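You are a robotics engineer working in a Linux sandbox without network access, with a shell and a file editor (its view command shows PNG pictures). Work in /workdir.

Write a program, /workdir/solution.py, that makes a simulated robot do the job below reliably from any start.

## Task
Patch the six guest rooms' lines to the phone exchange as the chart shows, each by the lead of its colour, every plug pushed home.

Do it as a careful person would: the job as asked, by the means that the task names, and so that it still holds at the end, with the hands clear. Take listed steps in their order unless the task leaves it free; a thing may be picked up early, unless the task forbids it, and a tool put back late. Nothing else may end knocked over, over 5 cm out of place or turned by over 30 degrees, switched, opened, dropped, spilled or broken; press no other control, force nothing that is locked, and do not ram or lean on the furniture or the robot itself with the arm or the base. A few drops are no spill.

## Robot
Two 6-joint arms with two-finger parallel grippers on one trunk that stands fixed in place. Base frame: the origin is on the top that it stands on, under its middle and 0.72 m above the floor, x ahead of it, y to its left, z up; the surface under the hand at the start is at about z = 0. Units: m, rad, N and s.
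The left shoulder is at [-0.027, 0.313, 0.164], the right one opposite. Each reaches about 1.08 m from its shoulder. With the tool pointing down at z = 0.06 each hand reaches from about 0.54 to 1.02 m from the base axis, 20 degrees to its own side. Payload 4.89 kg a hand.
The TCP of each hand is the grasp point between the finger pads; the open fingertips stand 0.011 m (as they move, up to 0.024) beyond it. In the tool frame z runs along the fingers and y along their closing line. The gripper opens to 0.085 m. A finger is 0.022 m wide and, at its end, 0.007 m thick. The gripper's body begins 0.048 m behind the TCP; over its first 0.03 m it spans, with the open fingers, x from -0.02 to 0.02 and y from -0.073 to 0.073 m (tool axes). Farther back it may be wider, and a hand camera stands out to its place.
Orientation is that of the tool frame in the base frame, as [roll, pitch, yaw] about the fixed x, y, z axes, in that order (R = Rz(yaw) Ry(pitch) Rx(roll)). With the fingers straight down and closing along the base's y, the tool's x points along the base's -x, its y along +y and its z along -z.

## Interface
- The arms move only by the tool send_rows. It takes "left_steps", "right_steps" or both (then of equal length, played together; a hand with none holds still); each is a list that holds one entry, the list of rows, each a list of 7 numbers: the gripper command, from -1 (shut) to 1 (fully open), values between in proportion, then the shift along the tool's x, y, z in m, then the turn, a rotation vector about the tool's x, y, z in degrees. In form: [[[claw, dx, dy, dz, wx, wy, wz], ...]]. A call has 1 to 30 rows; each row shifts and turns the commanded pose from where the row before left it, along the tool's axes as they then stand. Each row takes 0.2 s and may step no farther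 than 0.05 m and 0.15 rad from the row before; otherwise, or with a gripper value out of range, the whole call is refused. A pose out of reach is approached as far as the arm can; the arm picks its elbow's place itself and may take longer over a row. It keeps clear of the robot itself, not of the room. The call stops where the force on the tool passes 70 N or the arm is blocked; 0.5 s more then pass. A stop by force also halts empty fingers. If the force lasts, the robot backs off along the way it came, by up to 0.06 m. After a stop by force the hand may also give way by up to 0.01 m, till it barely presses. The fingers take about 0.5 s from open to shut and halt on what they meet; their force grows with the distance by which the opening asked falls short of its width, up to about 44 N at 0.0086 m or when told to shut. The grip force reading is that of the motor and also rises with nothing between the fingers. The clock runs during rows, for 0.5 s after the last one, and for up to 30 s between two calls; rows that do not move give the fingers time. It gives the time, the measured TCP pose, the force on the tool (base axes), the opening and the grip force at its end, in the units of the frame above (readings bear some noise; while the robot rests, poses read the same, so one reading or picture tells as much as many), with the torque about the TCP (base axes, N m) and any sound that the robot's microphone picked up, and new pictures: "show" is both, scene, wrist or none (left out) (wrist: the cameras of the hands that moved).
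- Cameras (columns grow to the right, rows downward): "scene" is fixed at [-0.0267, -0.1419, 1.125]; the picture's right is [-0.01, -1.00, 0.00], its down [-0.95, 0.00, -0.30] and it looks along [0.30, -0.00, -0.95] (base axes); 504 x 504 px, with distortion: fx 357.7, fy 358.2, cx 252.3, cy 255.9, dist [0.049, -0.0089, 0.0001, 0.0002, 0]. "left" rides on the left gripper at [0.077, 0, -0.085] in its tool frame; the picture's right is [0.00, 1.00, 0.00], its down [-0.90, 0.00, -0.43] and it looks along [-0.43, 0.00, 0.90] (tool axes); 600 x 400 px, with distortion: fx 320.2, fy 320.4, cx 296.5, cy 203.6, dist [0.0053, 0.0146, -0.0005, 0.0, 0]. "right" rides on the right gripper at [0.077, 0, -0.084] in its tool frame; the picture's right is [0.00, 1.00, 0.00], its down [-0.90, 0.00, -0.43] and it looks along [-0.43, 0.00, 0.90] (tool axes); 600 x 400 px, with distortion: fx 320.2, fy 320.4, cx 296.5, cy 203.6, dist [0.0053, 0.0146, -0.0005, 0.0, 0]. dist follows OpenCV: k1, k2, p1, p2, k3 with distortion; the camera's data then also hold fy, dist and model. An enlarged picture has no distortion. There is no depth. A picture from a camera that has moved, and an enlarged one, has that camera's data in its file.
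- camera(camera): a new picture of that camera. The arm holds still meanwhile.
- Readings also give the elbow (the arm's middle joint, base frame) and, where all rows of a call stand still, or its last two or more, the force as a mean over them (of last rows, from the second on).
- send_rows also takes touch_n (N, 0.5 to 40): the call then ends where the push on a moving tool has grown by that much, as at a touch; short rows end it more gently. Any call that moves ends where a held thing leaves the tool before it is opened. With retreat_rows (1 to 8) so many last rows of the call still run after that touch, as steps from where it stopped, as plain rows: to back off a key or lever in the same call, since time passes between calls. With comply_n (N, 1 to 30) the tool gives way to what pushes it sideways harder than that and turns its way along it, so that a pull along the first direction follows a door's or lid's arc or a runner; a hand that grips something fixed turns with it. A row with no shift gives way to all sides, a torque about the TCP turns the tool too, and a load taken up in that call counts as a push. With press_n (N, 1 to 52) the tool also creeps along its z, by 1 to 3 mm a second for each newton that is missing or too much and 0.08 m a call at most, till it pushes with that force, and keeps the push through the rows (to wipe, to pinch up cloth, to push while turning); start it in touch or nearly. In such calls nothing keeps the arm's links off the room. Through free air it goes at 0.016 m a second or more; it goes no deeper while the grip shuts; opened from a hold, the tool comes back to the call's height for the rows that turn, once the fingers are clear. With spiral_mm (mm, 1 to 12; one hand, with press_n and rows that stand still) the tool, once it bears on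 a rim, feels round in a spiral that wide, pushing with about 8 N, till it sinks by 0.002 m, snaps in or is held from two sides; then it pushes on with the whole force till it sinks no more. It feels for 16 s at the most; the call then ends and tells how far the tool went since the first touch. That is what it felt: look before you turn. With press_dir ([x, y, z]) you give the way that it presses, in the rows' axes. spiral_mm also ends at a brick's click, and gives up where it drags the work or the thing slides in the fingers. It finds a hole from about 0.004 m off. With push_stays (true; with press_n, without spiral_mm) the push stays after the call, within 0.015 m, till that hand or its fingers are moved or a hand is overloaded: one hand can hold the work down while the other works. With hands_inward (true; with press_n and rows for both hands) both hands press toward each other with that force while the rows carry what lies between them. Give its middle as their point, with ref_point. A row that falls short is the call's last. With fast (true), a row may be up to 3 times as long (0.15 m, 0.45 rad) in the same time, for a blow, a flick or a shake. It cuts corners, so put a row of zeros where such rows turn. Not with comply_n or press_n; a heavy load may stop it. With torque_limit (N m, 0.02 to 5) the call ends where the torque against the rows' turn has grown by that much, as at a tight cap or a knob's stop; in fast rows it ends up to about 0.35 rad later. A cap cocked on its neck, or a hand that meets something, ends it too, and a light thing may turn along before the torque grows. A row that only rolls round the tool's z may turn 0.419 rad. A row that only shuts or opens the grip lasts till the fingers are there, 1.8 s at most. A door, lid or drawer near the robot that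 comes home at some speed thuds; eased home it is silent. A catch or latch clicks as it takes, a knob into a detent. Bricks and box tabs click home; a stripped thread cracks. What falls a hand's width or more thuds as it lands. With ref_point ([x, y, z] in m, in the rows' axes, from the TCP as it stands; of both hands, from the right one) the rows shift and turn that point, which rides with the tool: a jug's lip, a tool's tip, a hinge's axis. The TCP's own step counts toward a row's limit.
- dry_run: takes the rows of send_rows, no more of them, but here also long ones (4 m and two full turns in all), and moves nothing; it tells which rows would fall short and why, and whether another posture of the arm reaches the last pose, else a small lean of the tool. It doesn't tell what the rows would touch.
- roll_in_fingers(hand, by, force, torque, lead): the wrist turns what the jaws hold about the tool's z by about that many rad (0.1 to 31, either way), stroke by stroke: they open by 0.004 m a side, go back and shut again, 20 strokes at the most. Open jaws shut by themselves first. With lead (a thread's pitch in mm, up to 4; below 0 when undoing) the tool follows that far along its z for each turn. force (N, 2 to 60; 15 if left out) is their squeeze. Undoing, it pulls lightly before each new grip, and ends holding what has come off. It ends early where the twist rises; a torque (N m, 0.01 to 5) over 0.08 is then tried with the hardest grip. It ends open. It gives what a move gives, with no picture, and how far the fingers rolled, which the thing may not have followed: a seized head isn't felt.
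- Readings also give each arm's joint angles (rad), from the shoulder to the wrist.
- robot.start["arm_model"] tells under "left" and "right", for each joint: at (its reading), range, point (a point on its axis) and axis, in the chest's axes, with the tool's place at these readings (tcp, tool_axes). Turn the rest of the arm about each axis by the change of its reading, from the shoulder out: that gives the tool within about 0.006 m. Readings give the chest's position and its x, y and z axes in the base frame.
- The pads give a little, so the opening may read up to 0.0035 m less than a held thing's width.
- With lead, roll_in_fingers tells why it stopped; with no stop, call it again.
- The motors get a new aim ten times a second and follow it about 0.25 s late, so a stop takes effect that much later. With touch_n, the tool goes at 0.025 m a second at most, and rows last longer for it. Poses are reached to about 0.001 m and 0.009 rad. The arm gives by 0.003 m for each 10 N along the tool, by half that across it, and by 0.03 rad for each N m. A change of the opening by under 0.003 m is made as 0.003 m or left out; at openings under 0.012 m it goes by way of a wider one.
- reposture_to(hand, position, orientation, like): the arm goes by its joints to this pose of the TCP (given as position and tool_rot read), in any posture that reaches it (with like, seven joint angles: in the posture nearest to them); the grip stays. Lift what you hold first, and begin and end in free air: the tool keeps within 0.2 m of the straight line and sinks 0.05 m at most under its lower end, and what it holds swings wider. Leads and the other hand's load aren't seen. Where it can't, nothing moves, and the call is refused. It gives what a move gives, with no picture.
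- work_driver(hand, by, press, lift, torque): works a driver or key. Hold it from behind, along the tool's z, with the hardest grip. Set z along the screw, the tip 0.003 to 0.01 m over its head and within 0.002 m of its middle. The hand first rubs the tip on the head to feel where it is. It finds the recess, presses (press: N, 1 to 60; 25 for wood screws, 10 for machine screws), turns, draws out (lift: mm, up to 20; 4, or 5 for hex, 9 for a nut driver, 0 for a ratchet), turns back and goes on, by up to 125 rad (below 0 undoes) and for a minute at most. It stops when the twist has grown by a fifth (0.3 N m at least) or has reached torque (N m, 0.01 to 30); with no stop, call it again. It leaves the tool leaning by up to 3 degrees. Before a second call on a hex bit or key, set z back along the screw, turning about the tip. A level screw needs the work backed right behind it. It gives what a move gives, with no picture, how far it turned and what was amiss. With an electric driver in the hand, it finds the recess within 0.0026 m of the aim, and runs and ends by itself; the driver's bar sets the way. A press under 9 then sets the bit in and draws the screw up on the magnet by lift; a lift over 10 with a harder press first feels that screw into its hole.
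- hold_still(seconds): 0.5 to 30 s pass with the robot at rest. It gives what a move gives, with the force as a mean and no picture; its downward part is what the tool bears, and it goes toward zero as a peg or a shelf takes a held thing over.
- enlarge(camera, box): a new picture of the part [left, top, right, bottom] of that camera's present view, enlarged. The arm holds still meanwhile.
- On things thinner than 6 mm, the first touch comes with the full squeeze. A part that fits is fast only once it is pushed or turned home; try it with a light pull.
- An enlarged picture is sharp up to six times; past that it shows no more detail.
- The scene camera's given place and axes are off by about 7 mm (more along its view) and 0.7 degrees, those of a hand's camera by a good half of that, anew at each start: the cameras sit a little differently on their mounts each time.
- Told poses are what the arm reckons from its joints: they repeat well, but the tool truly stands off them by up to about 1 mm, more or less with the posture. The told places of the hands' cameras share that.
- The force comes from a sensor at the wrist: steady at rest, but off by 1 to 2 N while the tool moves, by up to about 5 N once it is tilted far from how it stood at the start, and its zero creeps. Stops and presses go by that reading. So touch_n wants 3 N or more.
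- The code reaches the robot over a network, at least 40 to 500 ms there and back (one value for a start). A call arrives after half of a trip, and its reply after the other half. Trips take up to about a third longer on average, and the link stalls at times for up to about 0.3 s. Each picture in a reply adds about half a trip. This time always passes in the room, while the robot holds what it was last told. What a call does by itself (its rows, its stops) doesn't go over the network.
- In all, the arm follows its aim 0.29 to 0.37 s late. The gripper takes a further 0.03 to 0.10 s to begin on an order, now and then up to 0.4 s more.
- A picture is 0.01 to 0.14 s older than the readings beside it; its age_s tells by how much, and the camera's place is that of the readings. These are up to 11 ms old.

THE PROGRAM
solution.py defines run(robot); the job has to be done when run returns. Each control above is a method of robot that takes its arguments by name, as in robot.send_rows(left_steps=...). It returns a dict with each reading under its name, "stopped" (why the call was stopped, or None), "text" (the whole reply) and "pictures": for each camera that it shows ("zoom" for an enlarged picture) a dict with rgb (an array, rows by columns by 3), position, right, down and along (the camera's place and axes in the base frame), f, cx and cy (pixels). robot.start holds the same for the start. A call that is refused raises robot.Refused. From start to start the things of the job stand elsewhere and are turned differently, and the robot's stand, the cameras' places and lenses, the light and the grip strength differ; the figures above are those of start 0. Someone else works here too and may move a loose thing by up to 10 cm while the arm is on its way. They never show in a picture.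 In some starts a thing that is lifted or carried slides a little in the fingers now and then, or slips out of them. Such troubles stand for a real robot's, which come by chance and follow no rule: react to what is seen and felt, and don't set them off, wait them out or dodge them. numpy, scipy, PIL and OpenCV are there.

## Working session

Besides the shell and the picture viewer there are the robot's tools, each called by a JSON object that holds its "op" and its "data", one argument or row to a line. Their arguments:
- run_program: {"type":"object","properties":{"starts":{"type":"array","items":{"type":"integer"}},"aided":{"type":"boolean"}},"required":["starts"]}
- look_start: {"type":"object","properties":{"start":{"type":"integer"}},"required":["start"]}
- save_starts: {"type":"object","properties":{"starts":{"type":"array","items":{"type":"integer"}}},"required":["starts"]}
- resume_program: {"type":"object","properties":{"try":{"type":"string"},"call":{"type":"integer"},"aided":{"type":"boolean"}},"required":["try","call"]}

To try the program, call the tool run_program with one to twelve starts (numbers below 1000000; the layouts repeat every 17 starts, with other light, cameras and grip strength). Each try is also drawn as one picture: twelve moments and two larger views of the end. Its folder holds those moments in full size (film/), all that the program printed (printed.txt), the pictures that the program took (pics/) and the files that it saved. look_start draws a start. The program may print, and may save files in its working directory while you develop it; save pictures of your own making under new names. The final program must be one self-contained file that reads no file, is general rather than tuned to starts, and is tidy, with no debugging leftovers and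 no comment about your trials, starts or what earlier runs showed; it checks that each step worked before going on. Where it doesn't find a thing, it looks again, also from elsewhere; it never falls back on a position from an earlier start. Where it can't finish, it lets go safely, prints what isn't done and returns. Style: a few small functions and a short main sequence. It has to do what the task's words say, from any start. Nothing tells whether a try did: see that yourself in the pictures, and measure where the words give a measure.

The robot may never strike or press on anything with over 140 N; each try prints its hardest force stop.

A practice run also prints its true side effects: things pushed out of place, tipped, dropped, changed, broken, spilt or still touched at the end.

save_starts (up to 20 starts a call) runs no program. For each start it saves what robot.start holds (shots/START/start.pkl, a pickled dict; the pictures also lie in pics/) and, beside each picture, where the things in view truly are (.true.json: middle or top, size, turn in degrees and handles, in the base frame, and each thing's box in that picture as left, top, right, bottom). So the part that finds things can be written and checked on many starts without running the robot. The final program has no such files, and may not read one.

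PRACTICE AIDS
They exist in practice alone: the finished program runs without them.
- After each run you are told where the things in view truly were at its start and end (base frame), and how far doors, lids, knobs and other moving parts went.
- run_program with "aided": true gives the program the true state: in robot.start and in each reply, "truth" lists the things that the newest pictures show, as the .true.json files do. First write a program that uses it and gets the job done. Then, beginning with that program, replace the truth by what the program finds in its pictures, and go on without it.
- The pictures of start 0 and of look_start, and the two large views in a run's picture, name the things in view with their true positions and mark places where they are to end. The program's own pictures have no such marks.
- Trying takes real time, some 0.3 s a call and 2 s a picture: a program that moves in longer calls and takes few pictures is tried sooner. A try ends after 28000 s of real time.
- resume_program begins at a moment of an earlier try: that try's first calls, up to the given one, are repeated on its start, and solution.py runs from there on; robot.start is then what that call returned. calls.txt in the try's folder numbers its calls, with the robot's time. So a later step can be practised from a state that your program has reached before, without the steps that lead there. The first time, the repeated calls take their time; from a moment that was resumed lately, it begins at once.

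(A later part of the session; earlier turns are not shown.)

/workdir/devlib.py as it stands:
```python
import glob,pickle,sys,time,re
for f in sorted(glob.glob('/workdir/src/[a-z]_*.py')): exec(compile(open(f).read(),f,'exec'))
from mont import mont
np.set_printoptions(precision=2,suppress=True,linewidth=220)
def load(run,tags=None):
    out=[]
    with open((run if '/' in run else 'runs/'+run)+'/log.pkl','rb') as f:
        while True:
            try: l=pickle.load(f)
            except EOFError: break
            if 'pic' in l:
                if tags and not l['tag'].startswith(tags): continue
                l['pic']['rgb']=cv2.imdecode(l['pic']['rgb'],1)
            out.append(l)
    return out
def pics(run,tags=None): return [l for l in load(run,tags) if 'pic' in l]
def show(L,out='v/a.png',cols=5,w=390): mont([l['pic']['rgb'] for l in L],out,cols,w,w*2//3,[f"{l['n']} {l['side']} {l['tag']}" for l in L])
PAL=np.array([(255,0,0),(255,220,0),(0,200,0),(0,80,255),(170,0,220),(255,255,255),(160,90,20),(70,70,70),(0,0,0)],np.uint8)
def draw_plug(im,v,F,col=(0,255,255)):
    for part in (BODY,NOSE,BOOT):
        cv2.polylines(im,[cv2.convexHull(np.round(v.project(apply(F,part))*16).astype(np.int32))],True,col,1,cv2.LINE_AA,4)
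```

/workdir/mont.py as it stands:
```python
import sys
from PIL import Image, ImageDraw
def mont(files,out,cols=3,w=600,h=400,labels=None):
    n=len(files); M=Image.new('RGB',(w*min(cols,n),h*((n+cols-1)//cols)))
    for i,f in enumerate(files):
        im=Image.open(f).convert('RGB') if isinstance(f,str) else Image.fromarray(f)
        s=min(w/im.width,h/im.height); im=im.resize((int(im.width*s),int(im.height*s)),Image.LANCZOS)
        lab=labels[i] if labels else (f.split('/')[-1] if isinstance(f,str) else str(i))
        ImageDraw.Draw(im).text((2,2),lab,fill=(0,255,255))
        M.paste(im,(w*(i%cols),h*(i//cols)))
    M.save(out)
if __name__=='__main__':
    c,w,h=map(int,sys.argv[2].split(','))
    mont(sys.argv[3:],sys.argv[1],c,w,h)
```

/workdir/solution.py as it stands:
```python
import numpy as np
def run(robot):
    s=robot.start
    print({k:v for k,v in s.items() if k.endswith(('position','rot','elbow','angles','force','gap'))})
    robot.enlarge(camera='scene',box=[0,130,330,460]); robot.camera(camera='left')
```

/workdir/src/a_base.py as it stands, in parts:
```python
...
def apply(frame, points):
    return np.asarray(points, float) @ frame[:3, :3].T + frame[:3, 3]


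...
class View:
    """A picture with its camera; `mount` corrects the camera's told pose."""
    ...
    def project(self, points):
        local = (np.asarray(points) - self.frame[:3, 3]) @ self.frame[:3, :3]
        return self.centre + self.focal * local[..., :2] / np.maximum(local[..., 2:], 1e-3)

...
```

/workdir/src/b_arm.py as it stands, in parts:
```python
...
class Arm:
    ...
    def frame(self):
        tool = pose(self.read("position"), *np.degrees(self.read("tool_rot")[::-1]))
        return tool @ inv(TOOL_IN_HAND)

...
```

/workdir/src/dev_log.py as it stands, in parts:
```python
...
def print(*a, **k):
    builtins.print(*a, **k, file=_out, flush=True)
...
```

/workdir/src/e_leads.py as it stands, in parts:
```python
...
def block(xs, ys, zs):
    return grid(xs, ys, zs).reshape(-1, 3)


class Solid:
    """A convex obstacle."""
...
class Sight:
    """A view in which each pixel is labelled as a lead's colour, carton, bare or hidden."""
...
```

View /workdir/v/a.png

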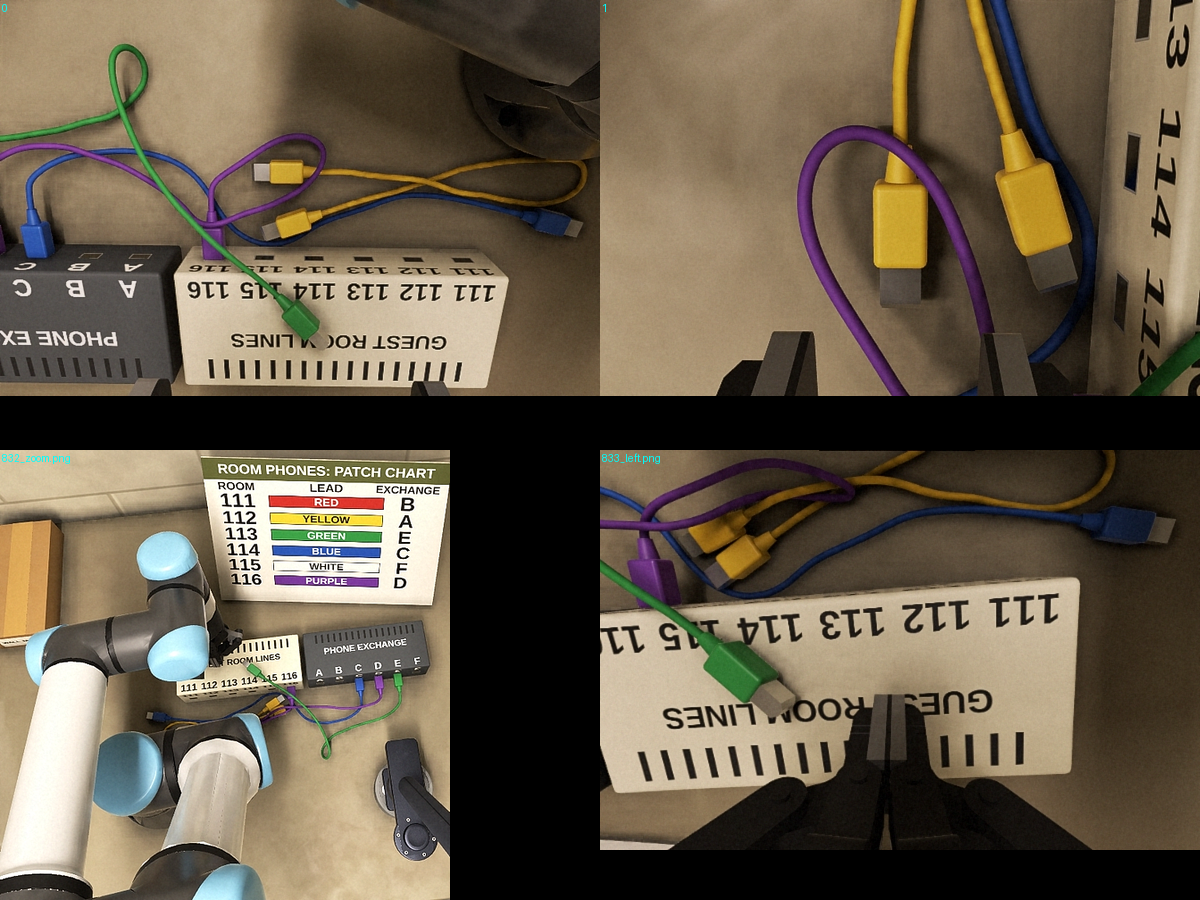

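```bash
cd /workdir && cat >> devlib.py <<'E'
def sight_of(l):
    sol=[]
    for pl,pt in l['solids']:
        q=Solid.__new__(Solid); q.planes,q.points=pl,pt; sol.append(q)
    return Sight(View(l['pic'],l['mount']),l['tint'],sol)
def annotated(l):
    if l['tag'] not in('survey','hover') or l['tint'] is None: return [l['pic']['rgb']]
    S=sight_of(l); im=S.view.rgb.astype(np.uint8)
    for p in S.plugs:
        draw_plug(im,S.view,p.frame); cv2.putText(im,f'{COLOURS[p.colour][0]}{p.score:.2f}',tuple(S.view.project(p.frame[:3,3]).astype(int)+15),0,.6,(0,255,255),2)
    return [im,PAL[S.labels]]
E
cat > sh.py <<'E'
from devlib import *
# usage: sh.py cols,w[,L] run:n,n,n-m ...
o=sys.argv[1].split(','); ims=[]; lab=[]
for a in sys.argv[2:]:
    r,ns=a.split(':'); r=glob.glob(f"runs/{int(r.split('_')[0]):03d}_start{r.split('_')[1]}")[0]
    R=[(int(x.split('-')[0]),int(x.split('-')[-1])) for x in ns.split(',')]
    for l in pics(r):
        if any(x<=l['n']<=y for x,y in R):
            q=annotated(l)[:2 if len(o)>2 else 1]; ims+=q; lab+=[f"{r[5:]} {l['n']} {l['tag']} {l['side']}"]*len(q)
mont(ims,'v/a.png',int(o[0]),int(o[1]),int(o[1])*2//3,lab); print(len(ims))
E
python3 sh.py 4,400,L 11_3:122-142 11_0:458-468 11_11:294-300,842-848 11_3:281-290
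```

```text
24
```

View /workdir/v/a.png

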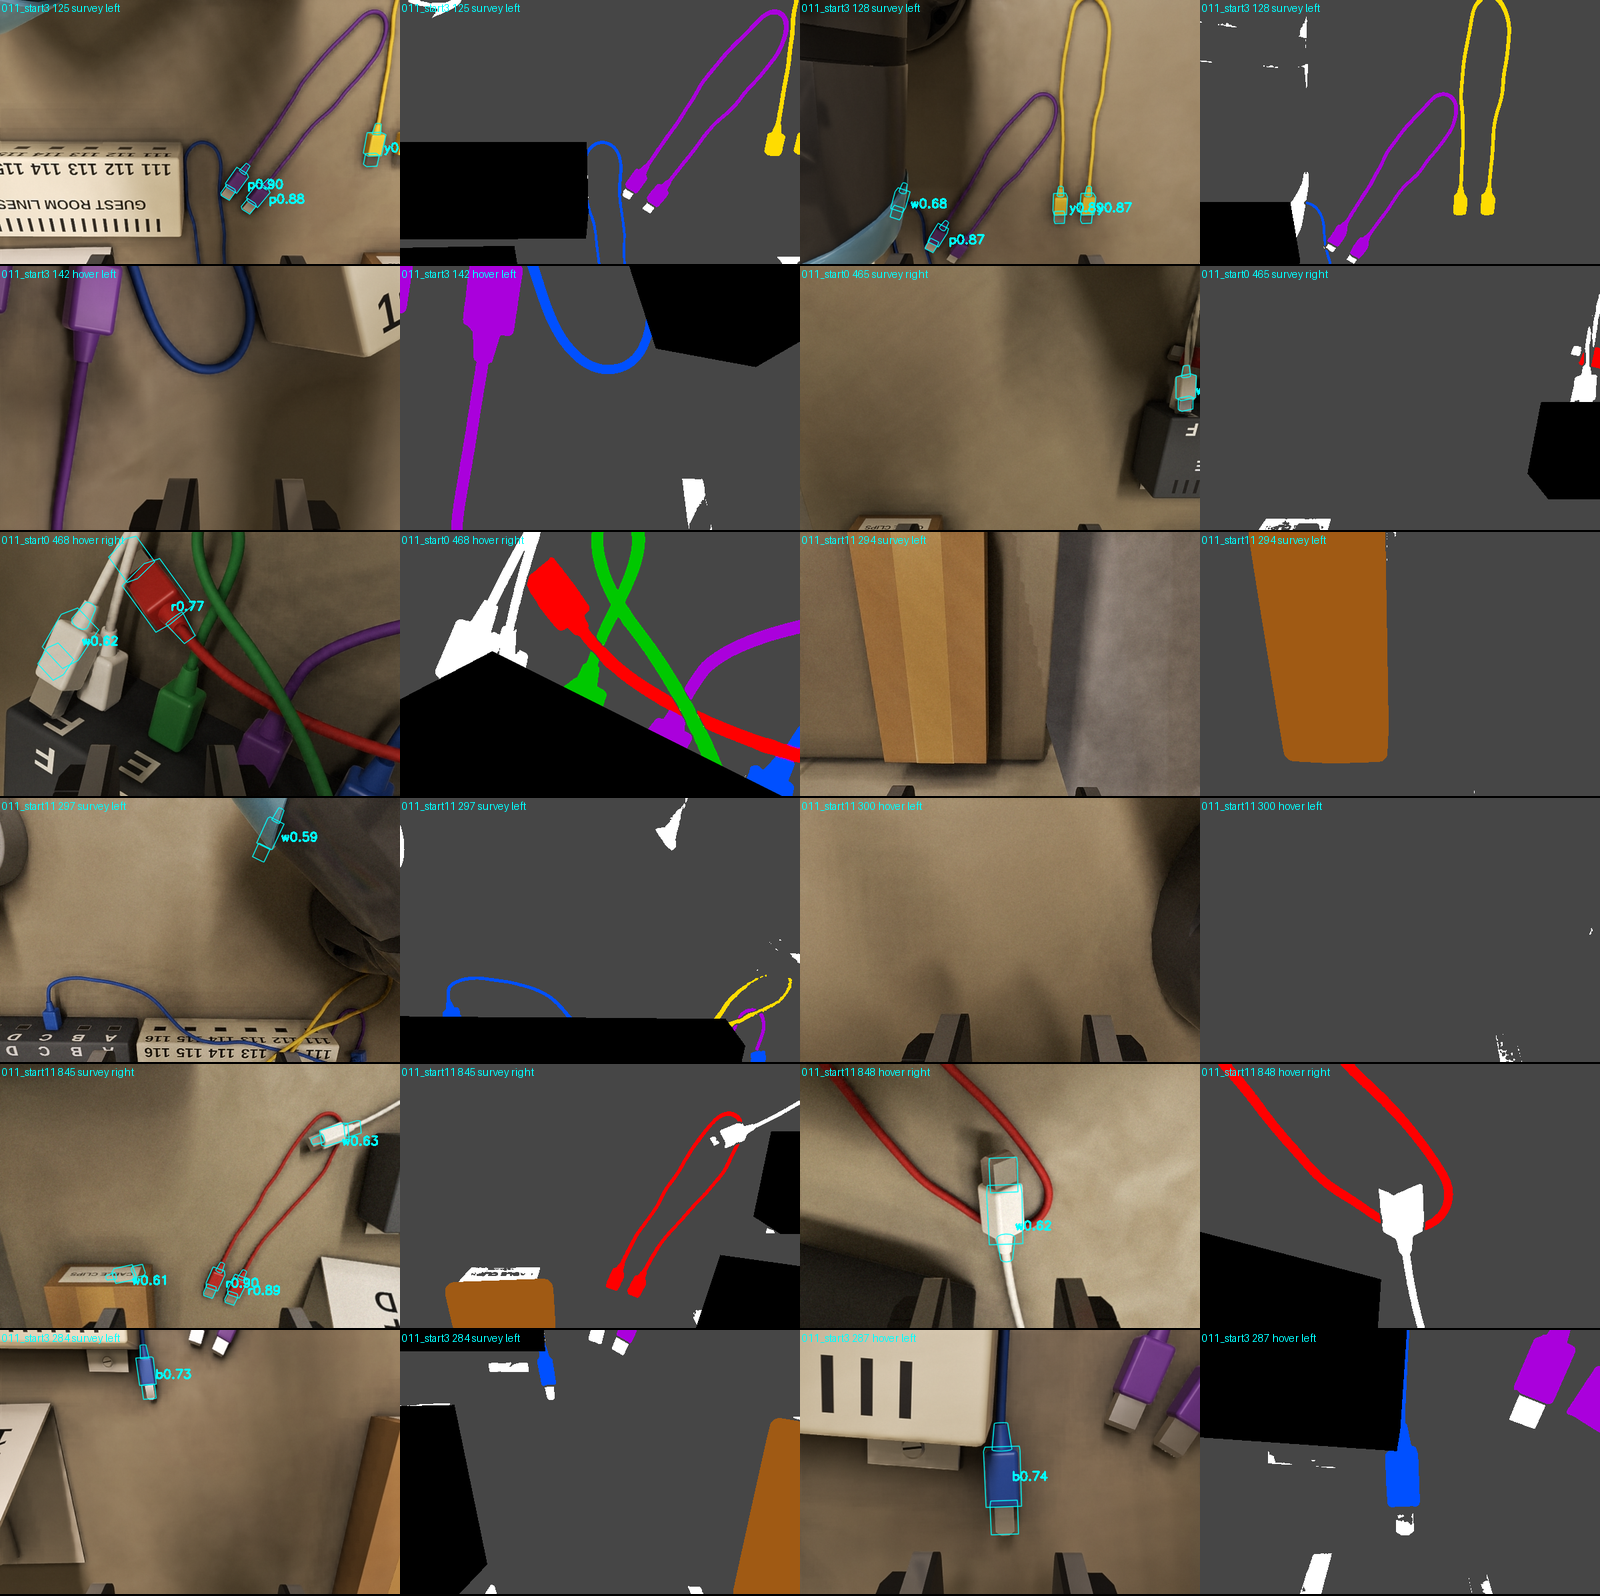

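```bash
cd /workdir && cat > t11.py <<'E'
from devlib import *
ims=[];lab=[]
for r in ('011_start0','011_start3','011_start11'):
    A=load(r,'held')
    for l,n in zip(A,A[1:]):
        if 'pic' in l:
            v=View(l['pic'],l['mount']); im=(255*(v.rgb/255)**.6).astype(np.uint8); F=l['hand']@inv(n['grip'])
            for p in v.project(apply(F,[*NOSE[NOSE[:,2]>0],*block([-.0093,.0145],[-.0075,.0075],[.007]),*block([-.0093],[-.0075,.0075],[-.007])])): cv2.circle(im,tuple(p.round().astype(int)),1,(0,255,255),-1)
            ims.append(im[:,200:400]); lab.append(f"{r[9:]} {l['n']} {l['state'][l['side']+'_finger_gap']}")
print(len(ims))
mont(ims,'v/a.png',9,200,396,lab)
E
python3 t11.py
```

```text
22
```

View /workdir/v/a.png

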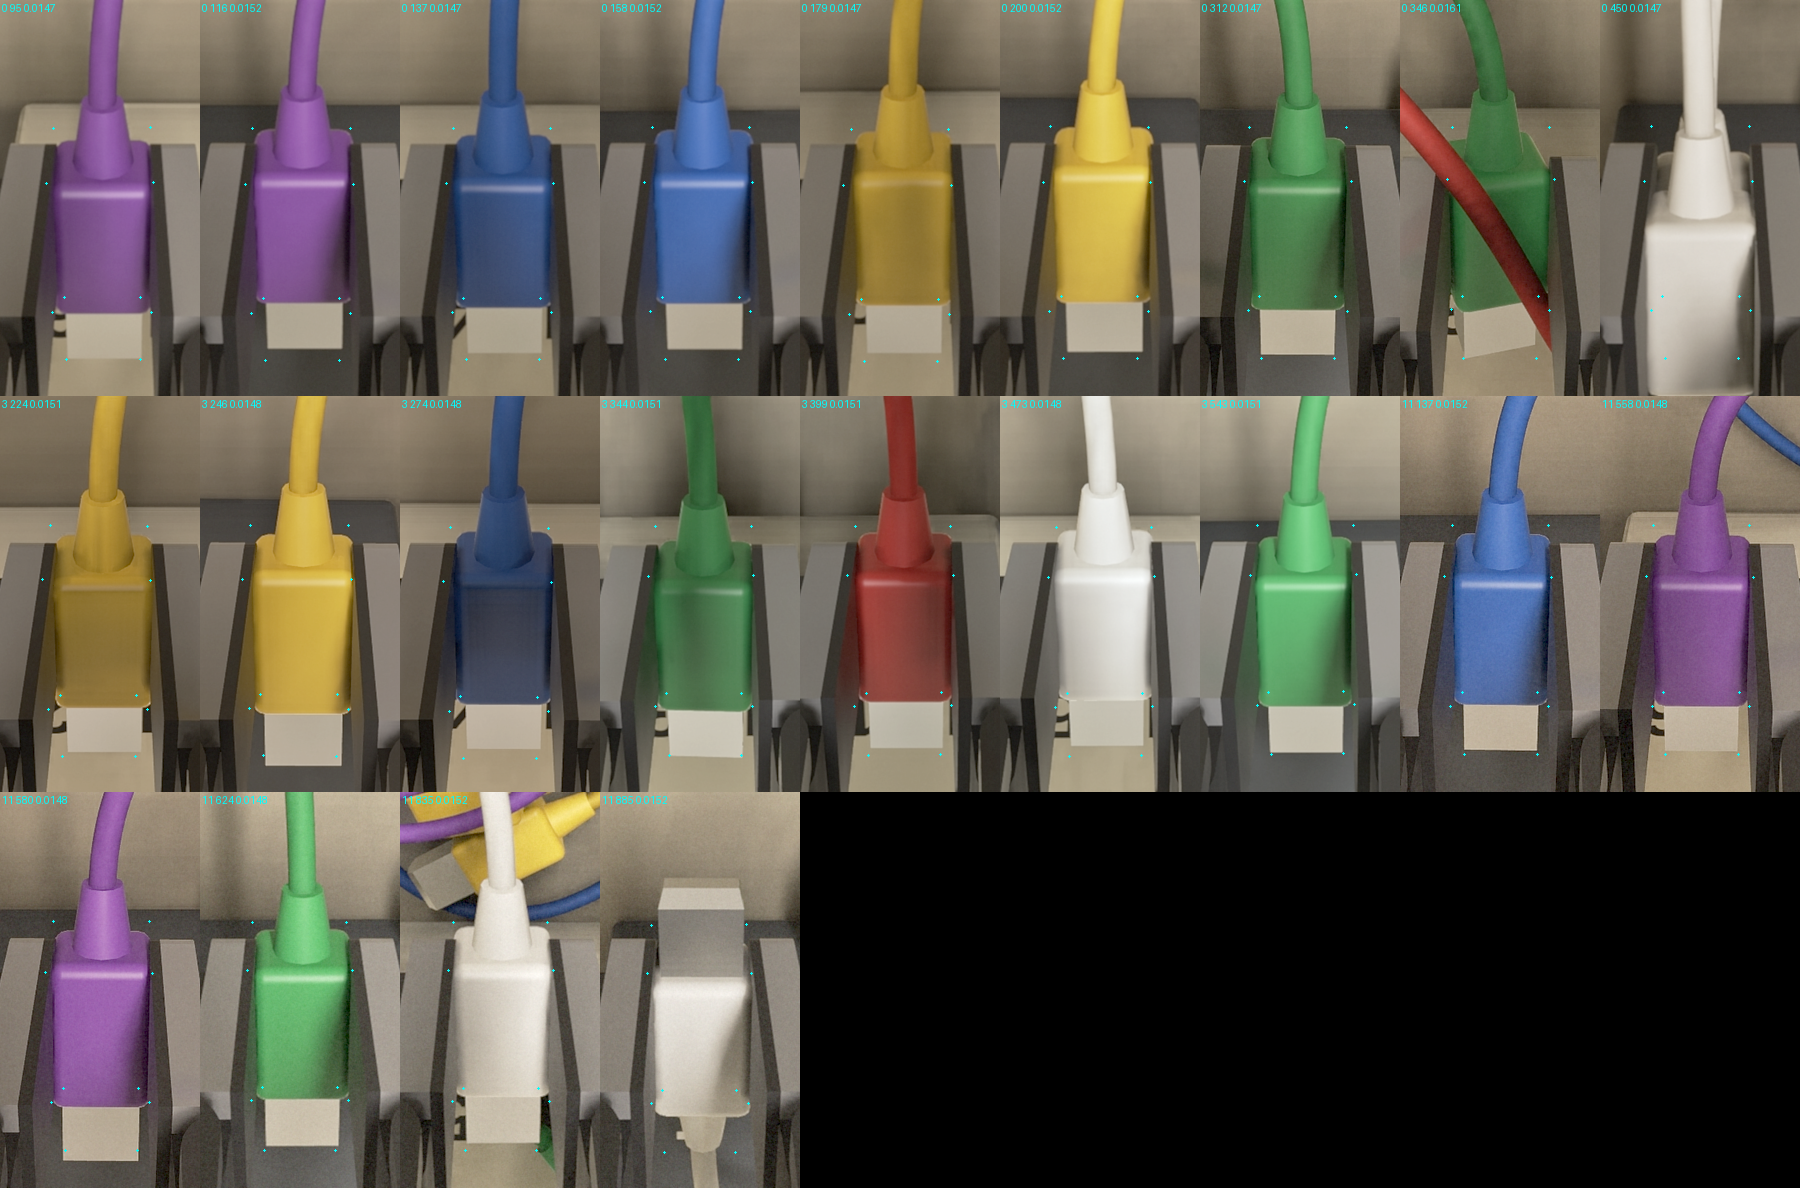

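```bash
cd /workdir && ls && wc -l src/* && cat mk.sh && cat src/a_base.py src/b_arm.py
```

```text
cal.pkl
chart.pkl
dev0.py
devlib.py
lg.sh
mk.sh
mont.py
pics
runs
sh.py
shots
solution.py
src
start0
t1.py
t10.py
t11.py
t2.py
t3.py
t4.py
t5.py
t6.py
t7.py
t8.py
t9.py
v
   97 src/a_base.py
  124 src/b_arm.py
   88 src/c_boxes.py
   43 src/collect.py
   73 src/d_chart.py
   40 src/dev_log.py
  147 src/e_leads.py
  177 src/f_desk.py
  283 src/g_work.py
   23 src/reach.py
 1095 total
cd /workdir; cat src/[a-z]_*.py src/dev_log.py > solution.py; python3 -c "import ast;ast.parse(open('solution.py').read())"
"""Patch the guest rooms' lines to the phone exchange as the chart shows."""
import itertools
from dataclasses import dataclass

import cv2
import numpy as np
from scipy import ndimage
from scipy.optimize import least_squares, linear_sum_assignment
from scipy.spatial import ConvexHull
from scipy.spatial.distance import cdist
from scipy.spatial.transform import Rotation

MM = 0.001


class Trouble(Exception):
    """A step did not work."""


# ---------------------------------------------------------------- poses and pictures

def pose(position=(0, 0, 0), yaw=0.0, pitch=0.0, roll=0.0):
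    """A 4 x 4 transform; the angles are in degrees."""
    result = np.eye(4)
    result[:3, :3] = Rotation.from_euler("xyz", [roll, pitch, yaw], degrees=True).as_matrix()
    result[:3, 3] = position
    return result


def shift(x=0.0, y=0.0, z=0.0):
    result = np.eye(4)
    result[:3, 3] = x, y, z
    return result


def inv(frame):
    return np.linalg.inv(frame)


def apply(frame, points):
    return np.asarray(points, float) @ frame[:3, :3].T + frame[:3, 3]


def apart(frame, other):
    return np.linalg.norm(frame[:3, 3] - other[:3, 3])


def yaw_of(frame):
    return np.degrees(np.arctan2(-frame[0, 1], frame[1, 1]))


def wrap(angle):
    return (angle + 180.0) % 360.0 - 180.0


def grid(*axes):
    return np.stack(np.meshgrid(*axes, indexing="ij"), -1)


def sample(image, pixels):
    """Values of an image at a two-dimensional array of pixel positions."""
    return cv2.remap(image, pixels.astype(np.float32), None, cv2.INTER_LINEAR,
                     borderMode=cv2.BORDER_REPLICATE)


class View:
    """A picture with its camera; `mount` corrects the camera's told pose."""

    def __init__(self, picture, mount):
        self.rgb = np.asarray(picture["rgb"], np.float32)
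        self.size = np.array(self.rgb.shape[1::-1])
        self.focal = np.array([picture["f"], picture.get("fy", picture["f"])])
        self.centre = np.array([picture["cx"], picture["cy"]])
        if picture.get("dist") is not None:
            matrix = np.vstack([np.column_stack([np.diag(self.focal), self.centre]), [0, 0, 1]])
            self.rgb = cv2.undistort(self.rgb, matrix, np.asarray(picture["dist"], float))
        axes = np.column_stack([picture["right"], picture["down"], picture["along"]])
        self.told = pose(picture["position"])
        self.told[:3, :3] = Rotation.from_matrix(axes).as_matrix()
        self.frame = self.told @ mount

    def project(self, points):
        local = (np.asarray(points) - self.frame[:3, 3]) @ self.frame[:3, :3]
        return self.centre + self.focal * local[..., :2] / np.maximum(local[..., 2:], 1e-3)

    def shows(self, points, margin=0):
        pixels = self.project(points)
        return np.all((pixels >= margin) & (pixels <= self.size - 1 - margin), -1)

    def rays(self, pixels):
        flat = (np.asarray(pixels, float) - self.centre) / self.focal
        return np.concatenate([flat, np.ones_like(flat[..., :1])], -1) @ self.frame[:3, :3].T

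    def at_height(self, pixels, z):
        """Where the rays through these pixels meet the level plane at height z."""
        rays = self.rays(pixels)
        return self.frame[:3, 3] + rays * (z - self.frame[2, 3]) / np.minimum(rays[..., 2:], -1e-3)


# ---------------------------------------------------------------- the arms

# A hand's frame lies where the fingers hold a plug: x ahead (away from the camera), z up the
# fingers. A "place" is that frame as (x, y, z, yaw, pitch, roll), with the yaw not wrapped.
TOOL_IN_HAND = pose((0, 0, 21 * MM), pitch=180)
FULL_GAP = 85 * MM
WRIST, WRIST_OFFSET = (0, 0, 0.26), 0.127


def frame_of(place):
    return pose(place[:3], *place[3:])


def place_of(frame, near_yaw=0.0):
    roll, pitch, yaw = Rotation.from_matrix(frame[:3, :3]).as_euler("xyz", degrees=True)
    return np.array([*frame[:3, 3], near_yaw + wrap(yaw - near_yaw), pitch, roll])


def at_level(place, z):
    return np.array([*place[:2], z, *place[3:]])


def twist(vector):
    """The transform of a shift and a rotation vector."""
    result = shift(*vector[:3])
    result[:3, :3] = cv2.Rodrigues(np.array(vector[3:6], float))[0]
    return result


class Arm:
    """One arm with its gripper and camera."""

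    def __init__(self, robot, side):
        self.robot, self.side = robot, side
        self.sign = 1 if side == "left" else -1
        self.reply = robot.start
        self.base = np.array(robot.start["arm_model"][side]["point"][0][:2])
        self.gap = FULL_GAP
        self.heard = ""
        self.mount, self.boxes, self.table_tint = np.eye(4), None, None
        self.aim = place_of(self.frame)
        self.first_view = View(robot.camera(camera=side)["pictures"][side], self.mount)
        self.camera_in_hand = inv(self.frame) @ self.first_view.told

    def read(self, name):
        return np.array(self.reply[f"{self.side}_{name}"])

    @property
    def frame(self):
        tool = pose(self.read("position"), *np.degrees(self.read("tool_rot")[::-1]))
        return tool @ inv(TOOL_IN_HAND)

    def place_for(self, frame):
        """The frame as a place, with the yaw that keeps the wrist within its range."""
        x, y = apply(frame, WRIST)[:2] - self.base
        heading = np.arctan2(y, x) + self.sign * np.arcsin(min(1, WRIST_OFFSET / np.hypot(x, y)))
        return place_of(frame, np.degrees(heading))

    def rows(self, places, step, turn):
        """The rows that lead from the present aim through these places."""
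        rows, tool = [], frame_of(self.aim) @ TOOL_IN_HAND
        for start, end in zip([self.aim, *places], places):
            change = np.subtract(end, start)
            count = max(1, np.linalg.norm(change[:3]) / step, np.linalg.norm(change[3:]) / turn)
            for place in np.linspace(start, end, int(np.ceil(count)) + 1)[1:]:
                move = inv(tool) @ frame_of(place) @ TOOL_IN_HAND
                way = move[:3, 3].round(4)
                angles = Rotation.from_matrix(move[:3, :3]).as_rotvec(degrees=True).round(2)
                rows.append([2 * float(self.gap) / FULL_GAP - 1, *way.tolist(), *angles.tolist()])
                tool = tool @ twist([*way, *np.radians(angles)])
        return rows

    def can_reach(self, *places):
        rows = self.rows(places, step=0.5, turn=45)
        try:
            reply = self.robot.dry_run(**{f"{self.side}_steps": [rows]})
        except self.robot.Refused:
            return False
        return "would fall short" not in reply["text"]

    def move(self, *places, step=0.04, turn=6.5, **options):
        """Go through the places; tells whether the last was reached without a stop."""
        rows = self.rows(places, step, turn)
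        for first in range(0, len(rows), 30):
            steps = {f"{self.side}_steps": [rows[first:first + 30]]}
            self.reply = self.robot.send_rows(**steps, **options)
            self.heard += " ".join(line for line in self.reply["text"].splitlines() if "heard" in line)
            if self.reply["stopped"] or "out of reach" in self.reply["text"]:
                joints = np.degrees(self.read("joint angles"))
                self.aim = place_of(self.frame, self.sign * (joints[-1] - joints[0]))
                return False
        self.aim = np.array(places[-1], float)
        return True

    def go(self, *places, **options):
        """A move through free air, after which the reading corrects the aim."""
        arrived = self.move(*places, **options)
        error = place_of(self.frame, self.aim[3]) - self.aim
        self.aim += error * np.where(np.abs(error) > [1.5 * MM] * 3 + [0.8] * 3, 1.0, 0.35)
        return arrived

    def set_gap(self, gap):
        self.gap = gap
        self.move(self.aim)

    def viewpoint(self, point, distance, yaw=0.0, pitch=0.0, slant=18.0):
        """The place from which the camera sees a point at `slant` degrees to the fingers."""
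        sight = distance * np.array([np.sin(np.radians(slant)), 0, -np.cos(np.radians(slant))])
        offset = self.camera_in_hand[:3, 3] + sight
        return place_of(pose(point, yaw, pitch) @ shift(*-offset), yaw)

    def look(self, points=None):
        """A picture from the hand's camera, enlarged to the given points."""
        if points is None:
            return View(self.robot.camera(camera=self.side)["pictures"][self.side], self.mount)
        whole = self.first_view
        whole.frame = self.frame @ self.camera_in_hand @ self.mount
        pixels = whole.project(np.reshape(points, (-1, 3)))
        size = whole.size * np.clip(np.max(np.ptp(pixels, axis=0) / whole.size), 0.18, 0.95)
        corner = np.clip((pixels.min(0) + pixels.max(0) - size) / 2, 0, whole.size - size)
        box = [int(round(edge)) for edge in (*corner, *(corner + size))]
        return View(self.robot.enlarge(camera=self.side, box=box)["pictures"]["zoom"], self.mount)
```

```bash
cd /workdir && cat src/c_boxes.py src/d_chart.py
```

```text
# ---------------------------------------------------------------- the two jack boxes

# A box's frame lies on the table under the middle of its face; x points into the jacks.
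BOX_WIDTH, BOX_DEPTH, BOX_HEIGHT, BOX_SPACING = 0.222, 0.090, 0.062, 0.234
JACKS = np.array([[0, (2.5 - n) * 36 * MM, 30 * MM] for n in range(6)])
JACK_HALF_SIZE = np.array([6.7, 4.9]) * MM
GUESTS, EXCHANGE = 0, 1


def log_grey(view):
    return np.log(view.rgb.mean(2) + 8)


def detail(image, fine, coarse):
    image = image.astype(np.float32)
    return cv2.GaussianBlur(image, (0, 0), fine) - cv2.GaussianBlur(image, (0, 0), coarse)


def find_boxes(view):
    """Best match of the pale guest box beside the dark exchange: score and frame between them."""
    cell = 2.5 * MM
    xs, ys = np.arange(0.15, 0.60, cell), np.arange(-0.58, 0.58, cell)
    tx, ty = np.arange(0, BOX_DEPTH + 0.02, cell), np.arange(-0.25, 0.251, cell)
    x, y = tx[:, None], np.abs(np.abs(ty) - BOX_SPACING / 2)
    labels = (np.abs(x - 0.012) < 0.007) & (np.abs(y % 0.036 - 0.018) < np.where(ty > 0, 0.014, 0.006))
    titles = (np.abs(x - 0.051) < 0.006) & (y < 0.077)
    tops = (x < BOX_DEPTH) & (y < BOX_WIDTH / 2)
    template = detail(tops * np.where(ty > 0, 0.7, -0.8) * (1 - 0.9 * (labels | titles)), 1, 4)
    plane, grey, found = grid(xs, ys, [BOX_HEIGHT])[:, :, 0], log_grey(view), []
    for yaw in np.arange(-15, 15.1, 1.0):
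        top = detail(sample(grey, view.project(apply(pose(yaw=yaw), plane))), 1, 4)
        _, score, _, (col, row) = cv2.minMaxLoc(cv2.matchTemplate(top, template, cv2.TM_CCOEFF_NORMED))
        found.append((score, pose(yaw=yaw) @ shift(xs[row] - tx[0], ys[col] - ty[0])))
    return max(found, key=lambda item: item[0])


def peak(scores):
    """The highest score and its (row, column), between the cells."""
    row, col = np.add(np.unravel_index(scores[1:-1, 1:-1].argmax(), np.subtract(scores.shape, 2)), 1)
    lines = np.array([scores[row - 1:row + 2, col], scores[row, col - 1:col + 2]])
    offset = lines @ [-0.5, 0, 0.5] / np.maximum(lines @ [-1, 2, -1], 1e-9)
    return scores[row, col], np.array([row, col]) + np.clip(offset, -1, 1)


def find_jacks(view, box, which, slack):
    """The jacks that show within `slack` of where they are expected, as (number, pixel)."""
    cell = 0.25 * MM
    outside = np.max(np.abs(grid(np.arange(-44, 45), np.arange(-36, 37))) * cell - JACK_HALF_SIZE, -1)
    hole, rim = outside < 0, np.abs(outside) < 0.5 * MM
    template = detail(-1.0 * hole if which == GUESTS else rim - 0.25 * hole, 2, 14)
    room = int(slack / cell)
    face = grid([0], np.arange(-44 - room, 45 + room), np.arange(-36 - room, 37 + room))[0] * cell
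    grey, matches = log_grey(view), {}
    for number, jack in enumerate(JACKS):
        if view.shows(apply(box, jack), margin=20):
            patch = sample(grey, view.project(apply(box, jack + face)))
            matches[number] = cv2.matchTemplate(detail(patch, 1.5, 14), template, cv2.TM_CCOEFF_NORMED)
    if len(matches) < 3:
        return []
    votes = sum(cv2.dilate(match.clip(0) ** 2, np.ones((13, 13))) for match in matches.values())
    common = peak(cv2.GaussianBlur(votes, (0, 0), 3))[1]
    near = np.abs(grid(*[np.arange(2 * room + 1)] * 2) - common).max(-1) < 16
    peaks = {number: peak(match * near) for number, match in matches.items()}
    return [(number, view.project(apply(box, JACKS[number] + [0, *(at - room) * cell])))
            for number, (score, at) in peaks.items() if score > 0.7]


def adjust(sightings, rough_boxes):
    """The camera's mount and the boxes' frames that best explain the jacks seen."""
    spread = np.array([5, 5, 5, 7, 7, 7] + [12, 12, 0.5, 2, 0.1, 20] * 2) * MM

    def unpack(values):
        mount, *moves = map(twist, (values * spread).reshape(3, 6))
        return mount, [box @ move for box, move in zip(rough_boxes, moves)]

    def misfit(values):
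        mount, boxes = unpack(values)
        errors = [values]
        for view, which, jacks in sightings:
            view.frame = view.told @ mount
            errors += [(view.project(apply(boxes[which], JACKS[number])) - pixel) / view.focal / 0.0015
                       for number, pixel in jacks]
        return np.concatenate(errors)

    fit = least_squares(misfit, np.zeros(18), loss="soft_l1", f_scale=2, ftol=1e-4)
    return *unpack(fit.x), np.sqrt(np.sum(fit.fun[18:] ** 2) / max(len(fit.fun) - 18, 1))


# ---------------------------------------------------------------- the chart

# The chart's frame lies on the table under the middle of its lower edge; x of SHEET runs up it.
SHEET = pose((0, 0, 4 * MM), pitch=-60)
CHART_WIDTH, CHART_LENGTH, CHART_DEPTH = 0.42, 0.30, 0.195
CHART_ROWS = 0.052 + 0.034 * np.arange(6)
DIGIT_COLUMN, LETTER_COLUMN = 0.135, -0.143
INKS = {"red": (0.85, 0.2, 0.2), "yellow": (1.0, 0.8, 0.2), "green": (0.2, 0.62, 0.3),
        "blue": (0.15, 0.35, 0.75), "purple": (0.55, 0.22, 0.7), "white": (1.0, 1.0, 1.0)}


def find_chart(view, middle):
    """Best match of the chart's print somewhere behind the boxes: score and frame."""
    cell = 3 * MM
    ups, ys = np.arange(0.03, 0.29, cell), np.arange(-160, 161) * cell
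    up, y = ups[:, None], ys[np.abs(ys) < 0.2]
    rows = np.abs(up - CHART_ROWS).min(1, keepdims=True) < 0.012
    columns = (np.abs(y) < 0.102) + 0.6 * (np.abs(y - 0.155) < 0.03) + 0.7 * (np.abs(y - LETTER_COLUMN) < 0.011)
    template = detail(-(rows * columns + 0.7 * (up > 0.261)), 1, 8)
    paleness, sheet = np.log(view.rgb.min(2) + 20), apply(SHEET, grid(ups, ys, [0])[:, :, 0])

    def match(x, yaw):
        frame = middle @ pose((x, 0, 0), yaw)
        flat = detail(sample(paleness, view.project(apply(frame, sheet))), 1, 8)
        scores = cv2.matchTemplate(flat, template, cv2.TM_CCOEFF_NORMED)[0]
        return scores.max(), x, yaw, frame @ shift(y=ys[scores.argmax()] - y[0])

    best = (0, 0.2, 0)
    for step, count in ((1, 13), (0.25, 4)):
        steps = step * np.arange(-count, count + 1)
        tries = itertools.product(best[1] + 0.01 * steps, best[2] + 3 * steps[np.abs(steps) < 9])
        best = max((match(x, yaw) for x, yaw in tries), key=lambda item: item[0])
    return best[0], best[3]


def glyph(ink):
    """The blot of ink nearest to the middle of a patch, stretched to a standard size."""
    labels, count = ndimage.label(ink > (ink.min() + ink.max()) / 2)
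    sizes = ndimage.sum_labels(np.outer(*map(np.hanning, ink.shape)), labels, range(1, count + 1))
    shape = ink[ndimage.find_objects(labels)[np.argmax(sizes)]] if count else ink
    shape = detail(cv2.resize(shape, (24, 32), interpolation=cv2.INTER_AREA), 1.2, 12).ravel()
    return (shape - shape.mean()) / (shape.std() * np.sqrt(shape.size) + 1e-9)


def assign(likeness, names):
    """One name for each row, each name used once, and the poorest likeness among them."""
    rows, columns = linear_sum_assignment(likeness, maximize=True)
    return [names[column] for column in columns], likeness[rows, columns].min()


def read_chart(view, chart):
    """For each lead's colour its guest jack and its exchange jack; None if the print is unclear."""
    def patches(y, half_width, half_height):
        area = grid(np.linspace(half_height, -half_height, 64), np.linspace(half_width, -half_width, 64), [0])
        return [sample(view.rgb, view.project(apply(chart @ SHEET, area[:, :, 0] + [row, y, 0])))
                for row in CHART_ROWS]

    def read_column(y, half_width, signs, font):
        drawn = [cv2.putText(np.zeros((100, 100), np.uint8), sign, (20, 80), font, 3, 255, 10) for sign in signs]
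        seen = [glyph(-patch.mean(2)) for patch in patches(y, half_width, 0.017)]
        return assign(np.inner(seen, [glyph(image.astype(np.float32)) for image in drawn]), range(6))

    inks = [np.median(bar, (0, 1)) / np.median(paper, (0, 1))
            for bar, paper in zip(patches(-0.08, 0.012, 0.006), patches(-0.117, 0.006, 0.006))]
    colours, colour_fit = assign(1 - cdist(inks, list(INKS.values())), list(INKS))
    rooms, room_fit = read_column(DIGIT_COLUMN - 0.002, 0.0125, "123456", cv2.FONT_HERSHEY_COMPLEX)
    letters, letter_fit = read_column(LETTER_COLUMN, 0.017, "ABCDEF", cv2.FONT_HERSHEY_DUPLEX)
    print('fits', np.round([colour_fit, room_fit, letter_fit], 2), end=' ')  # DEV
    if min(colour_fit, room_fit, letter_fit) > 0.4:
        return dict(zip(colours, zip(rooms, letters)))
    return None
```

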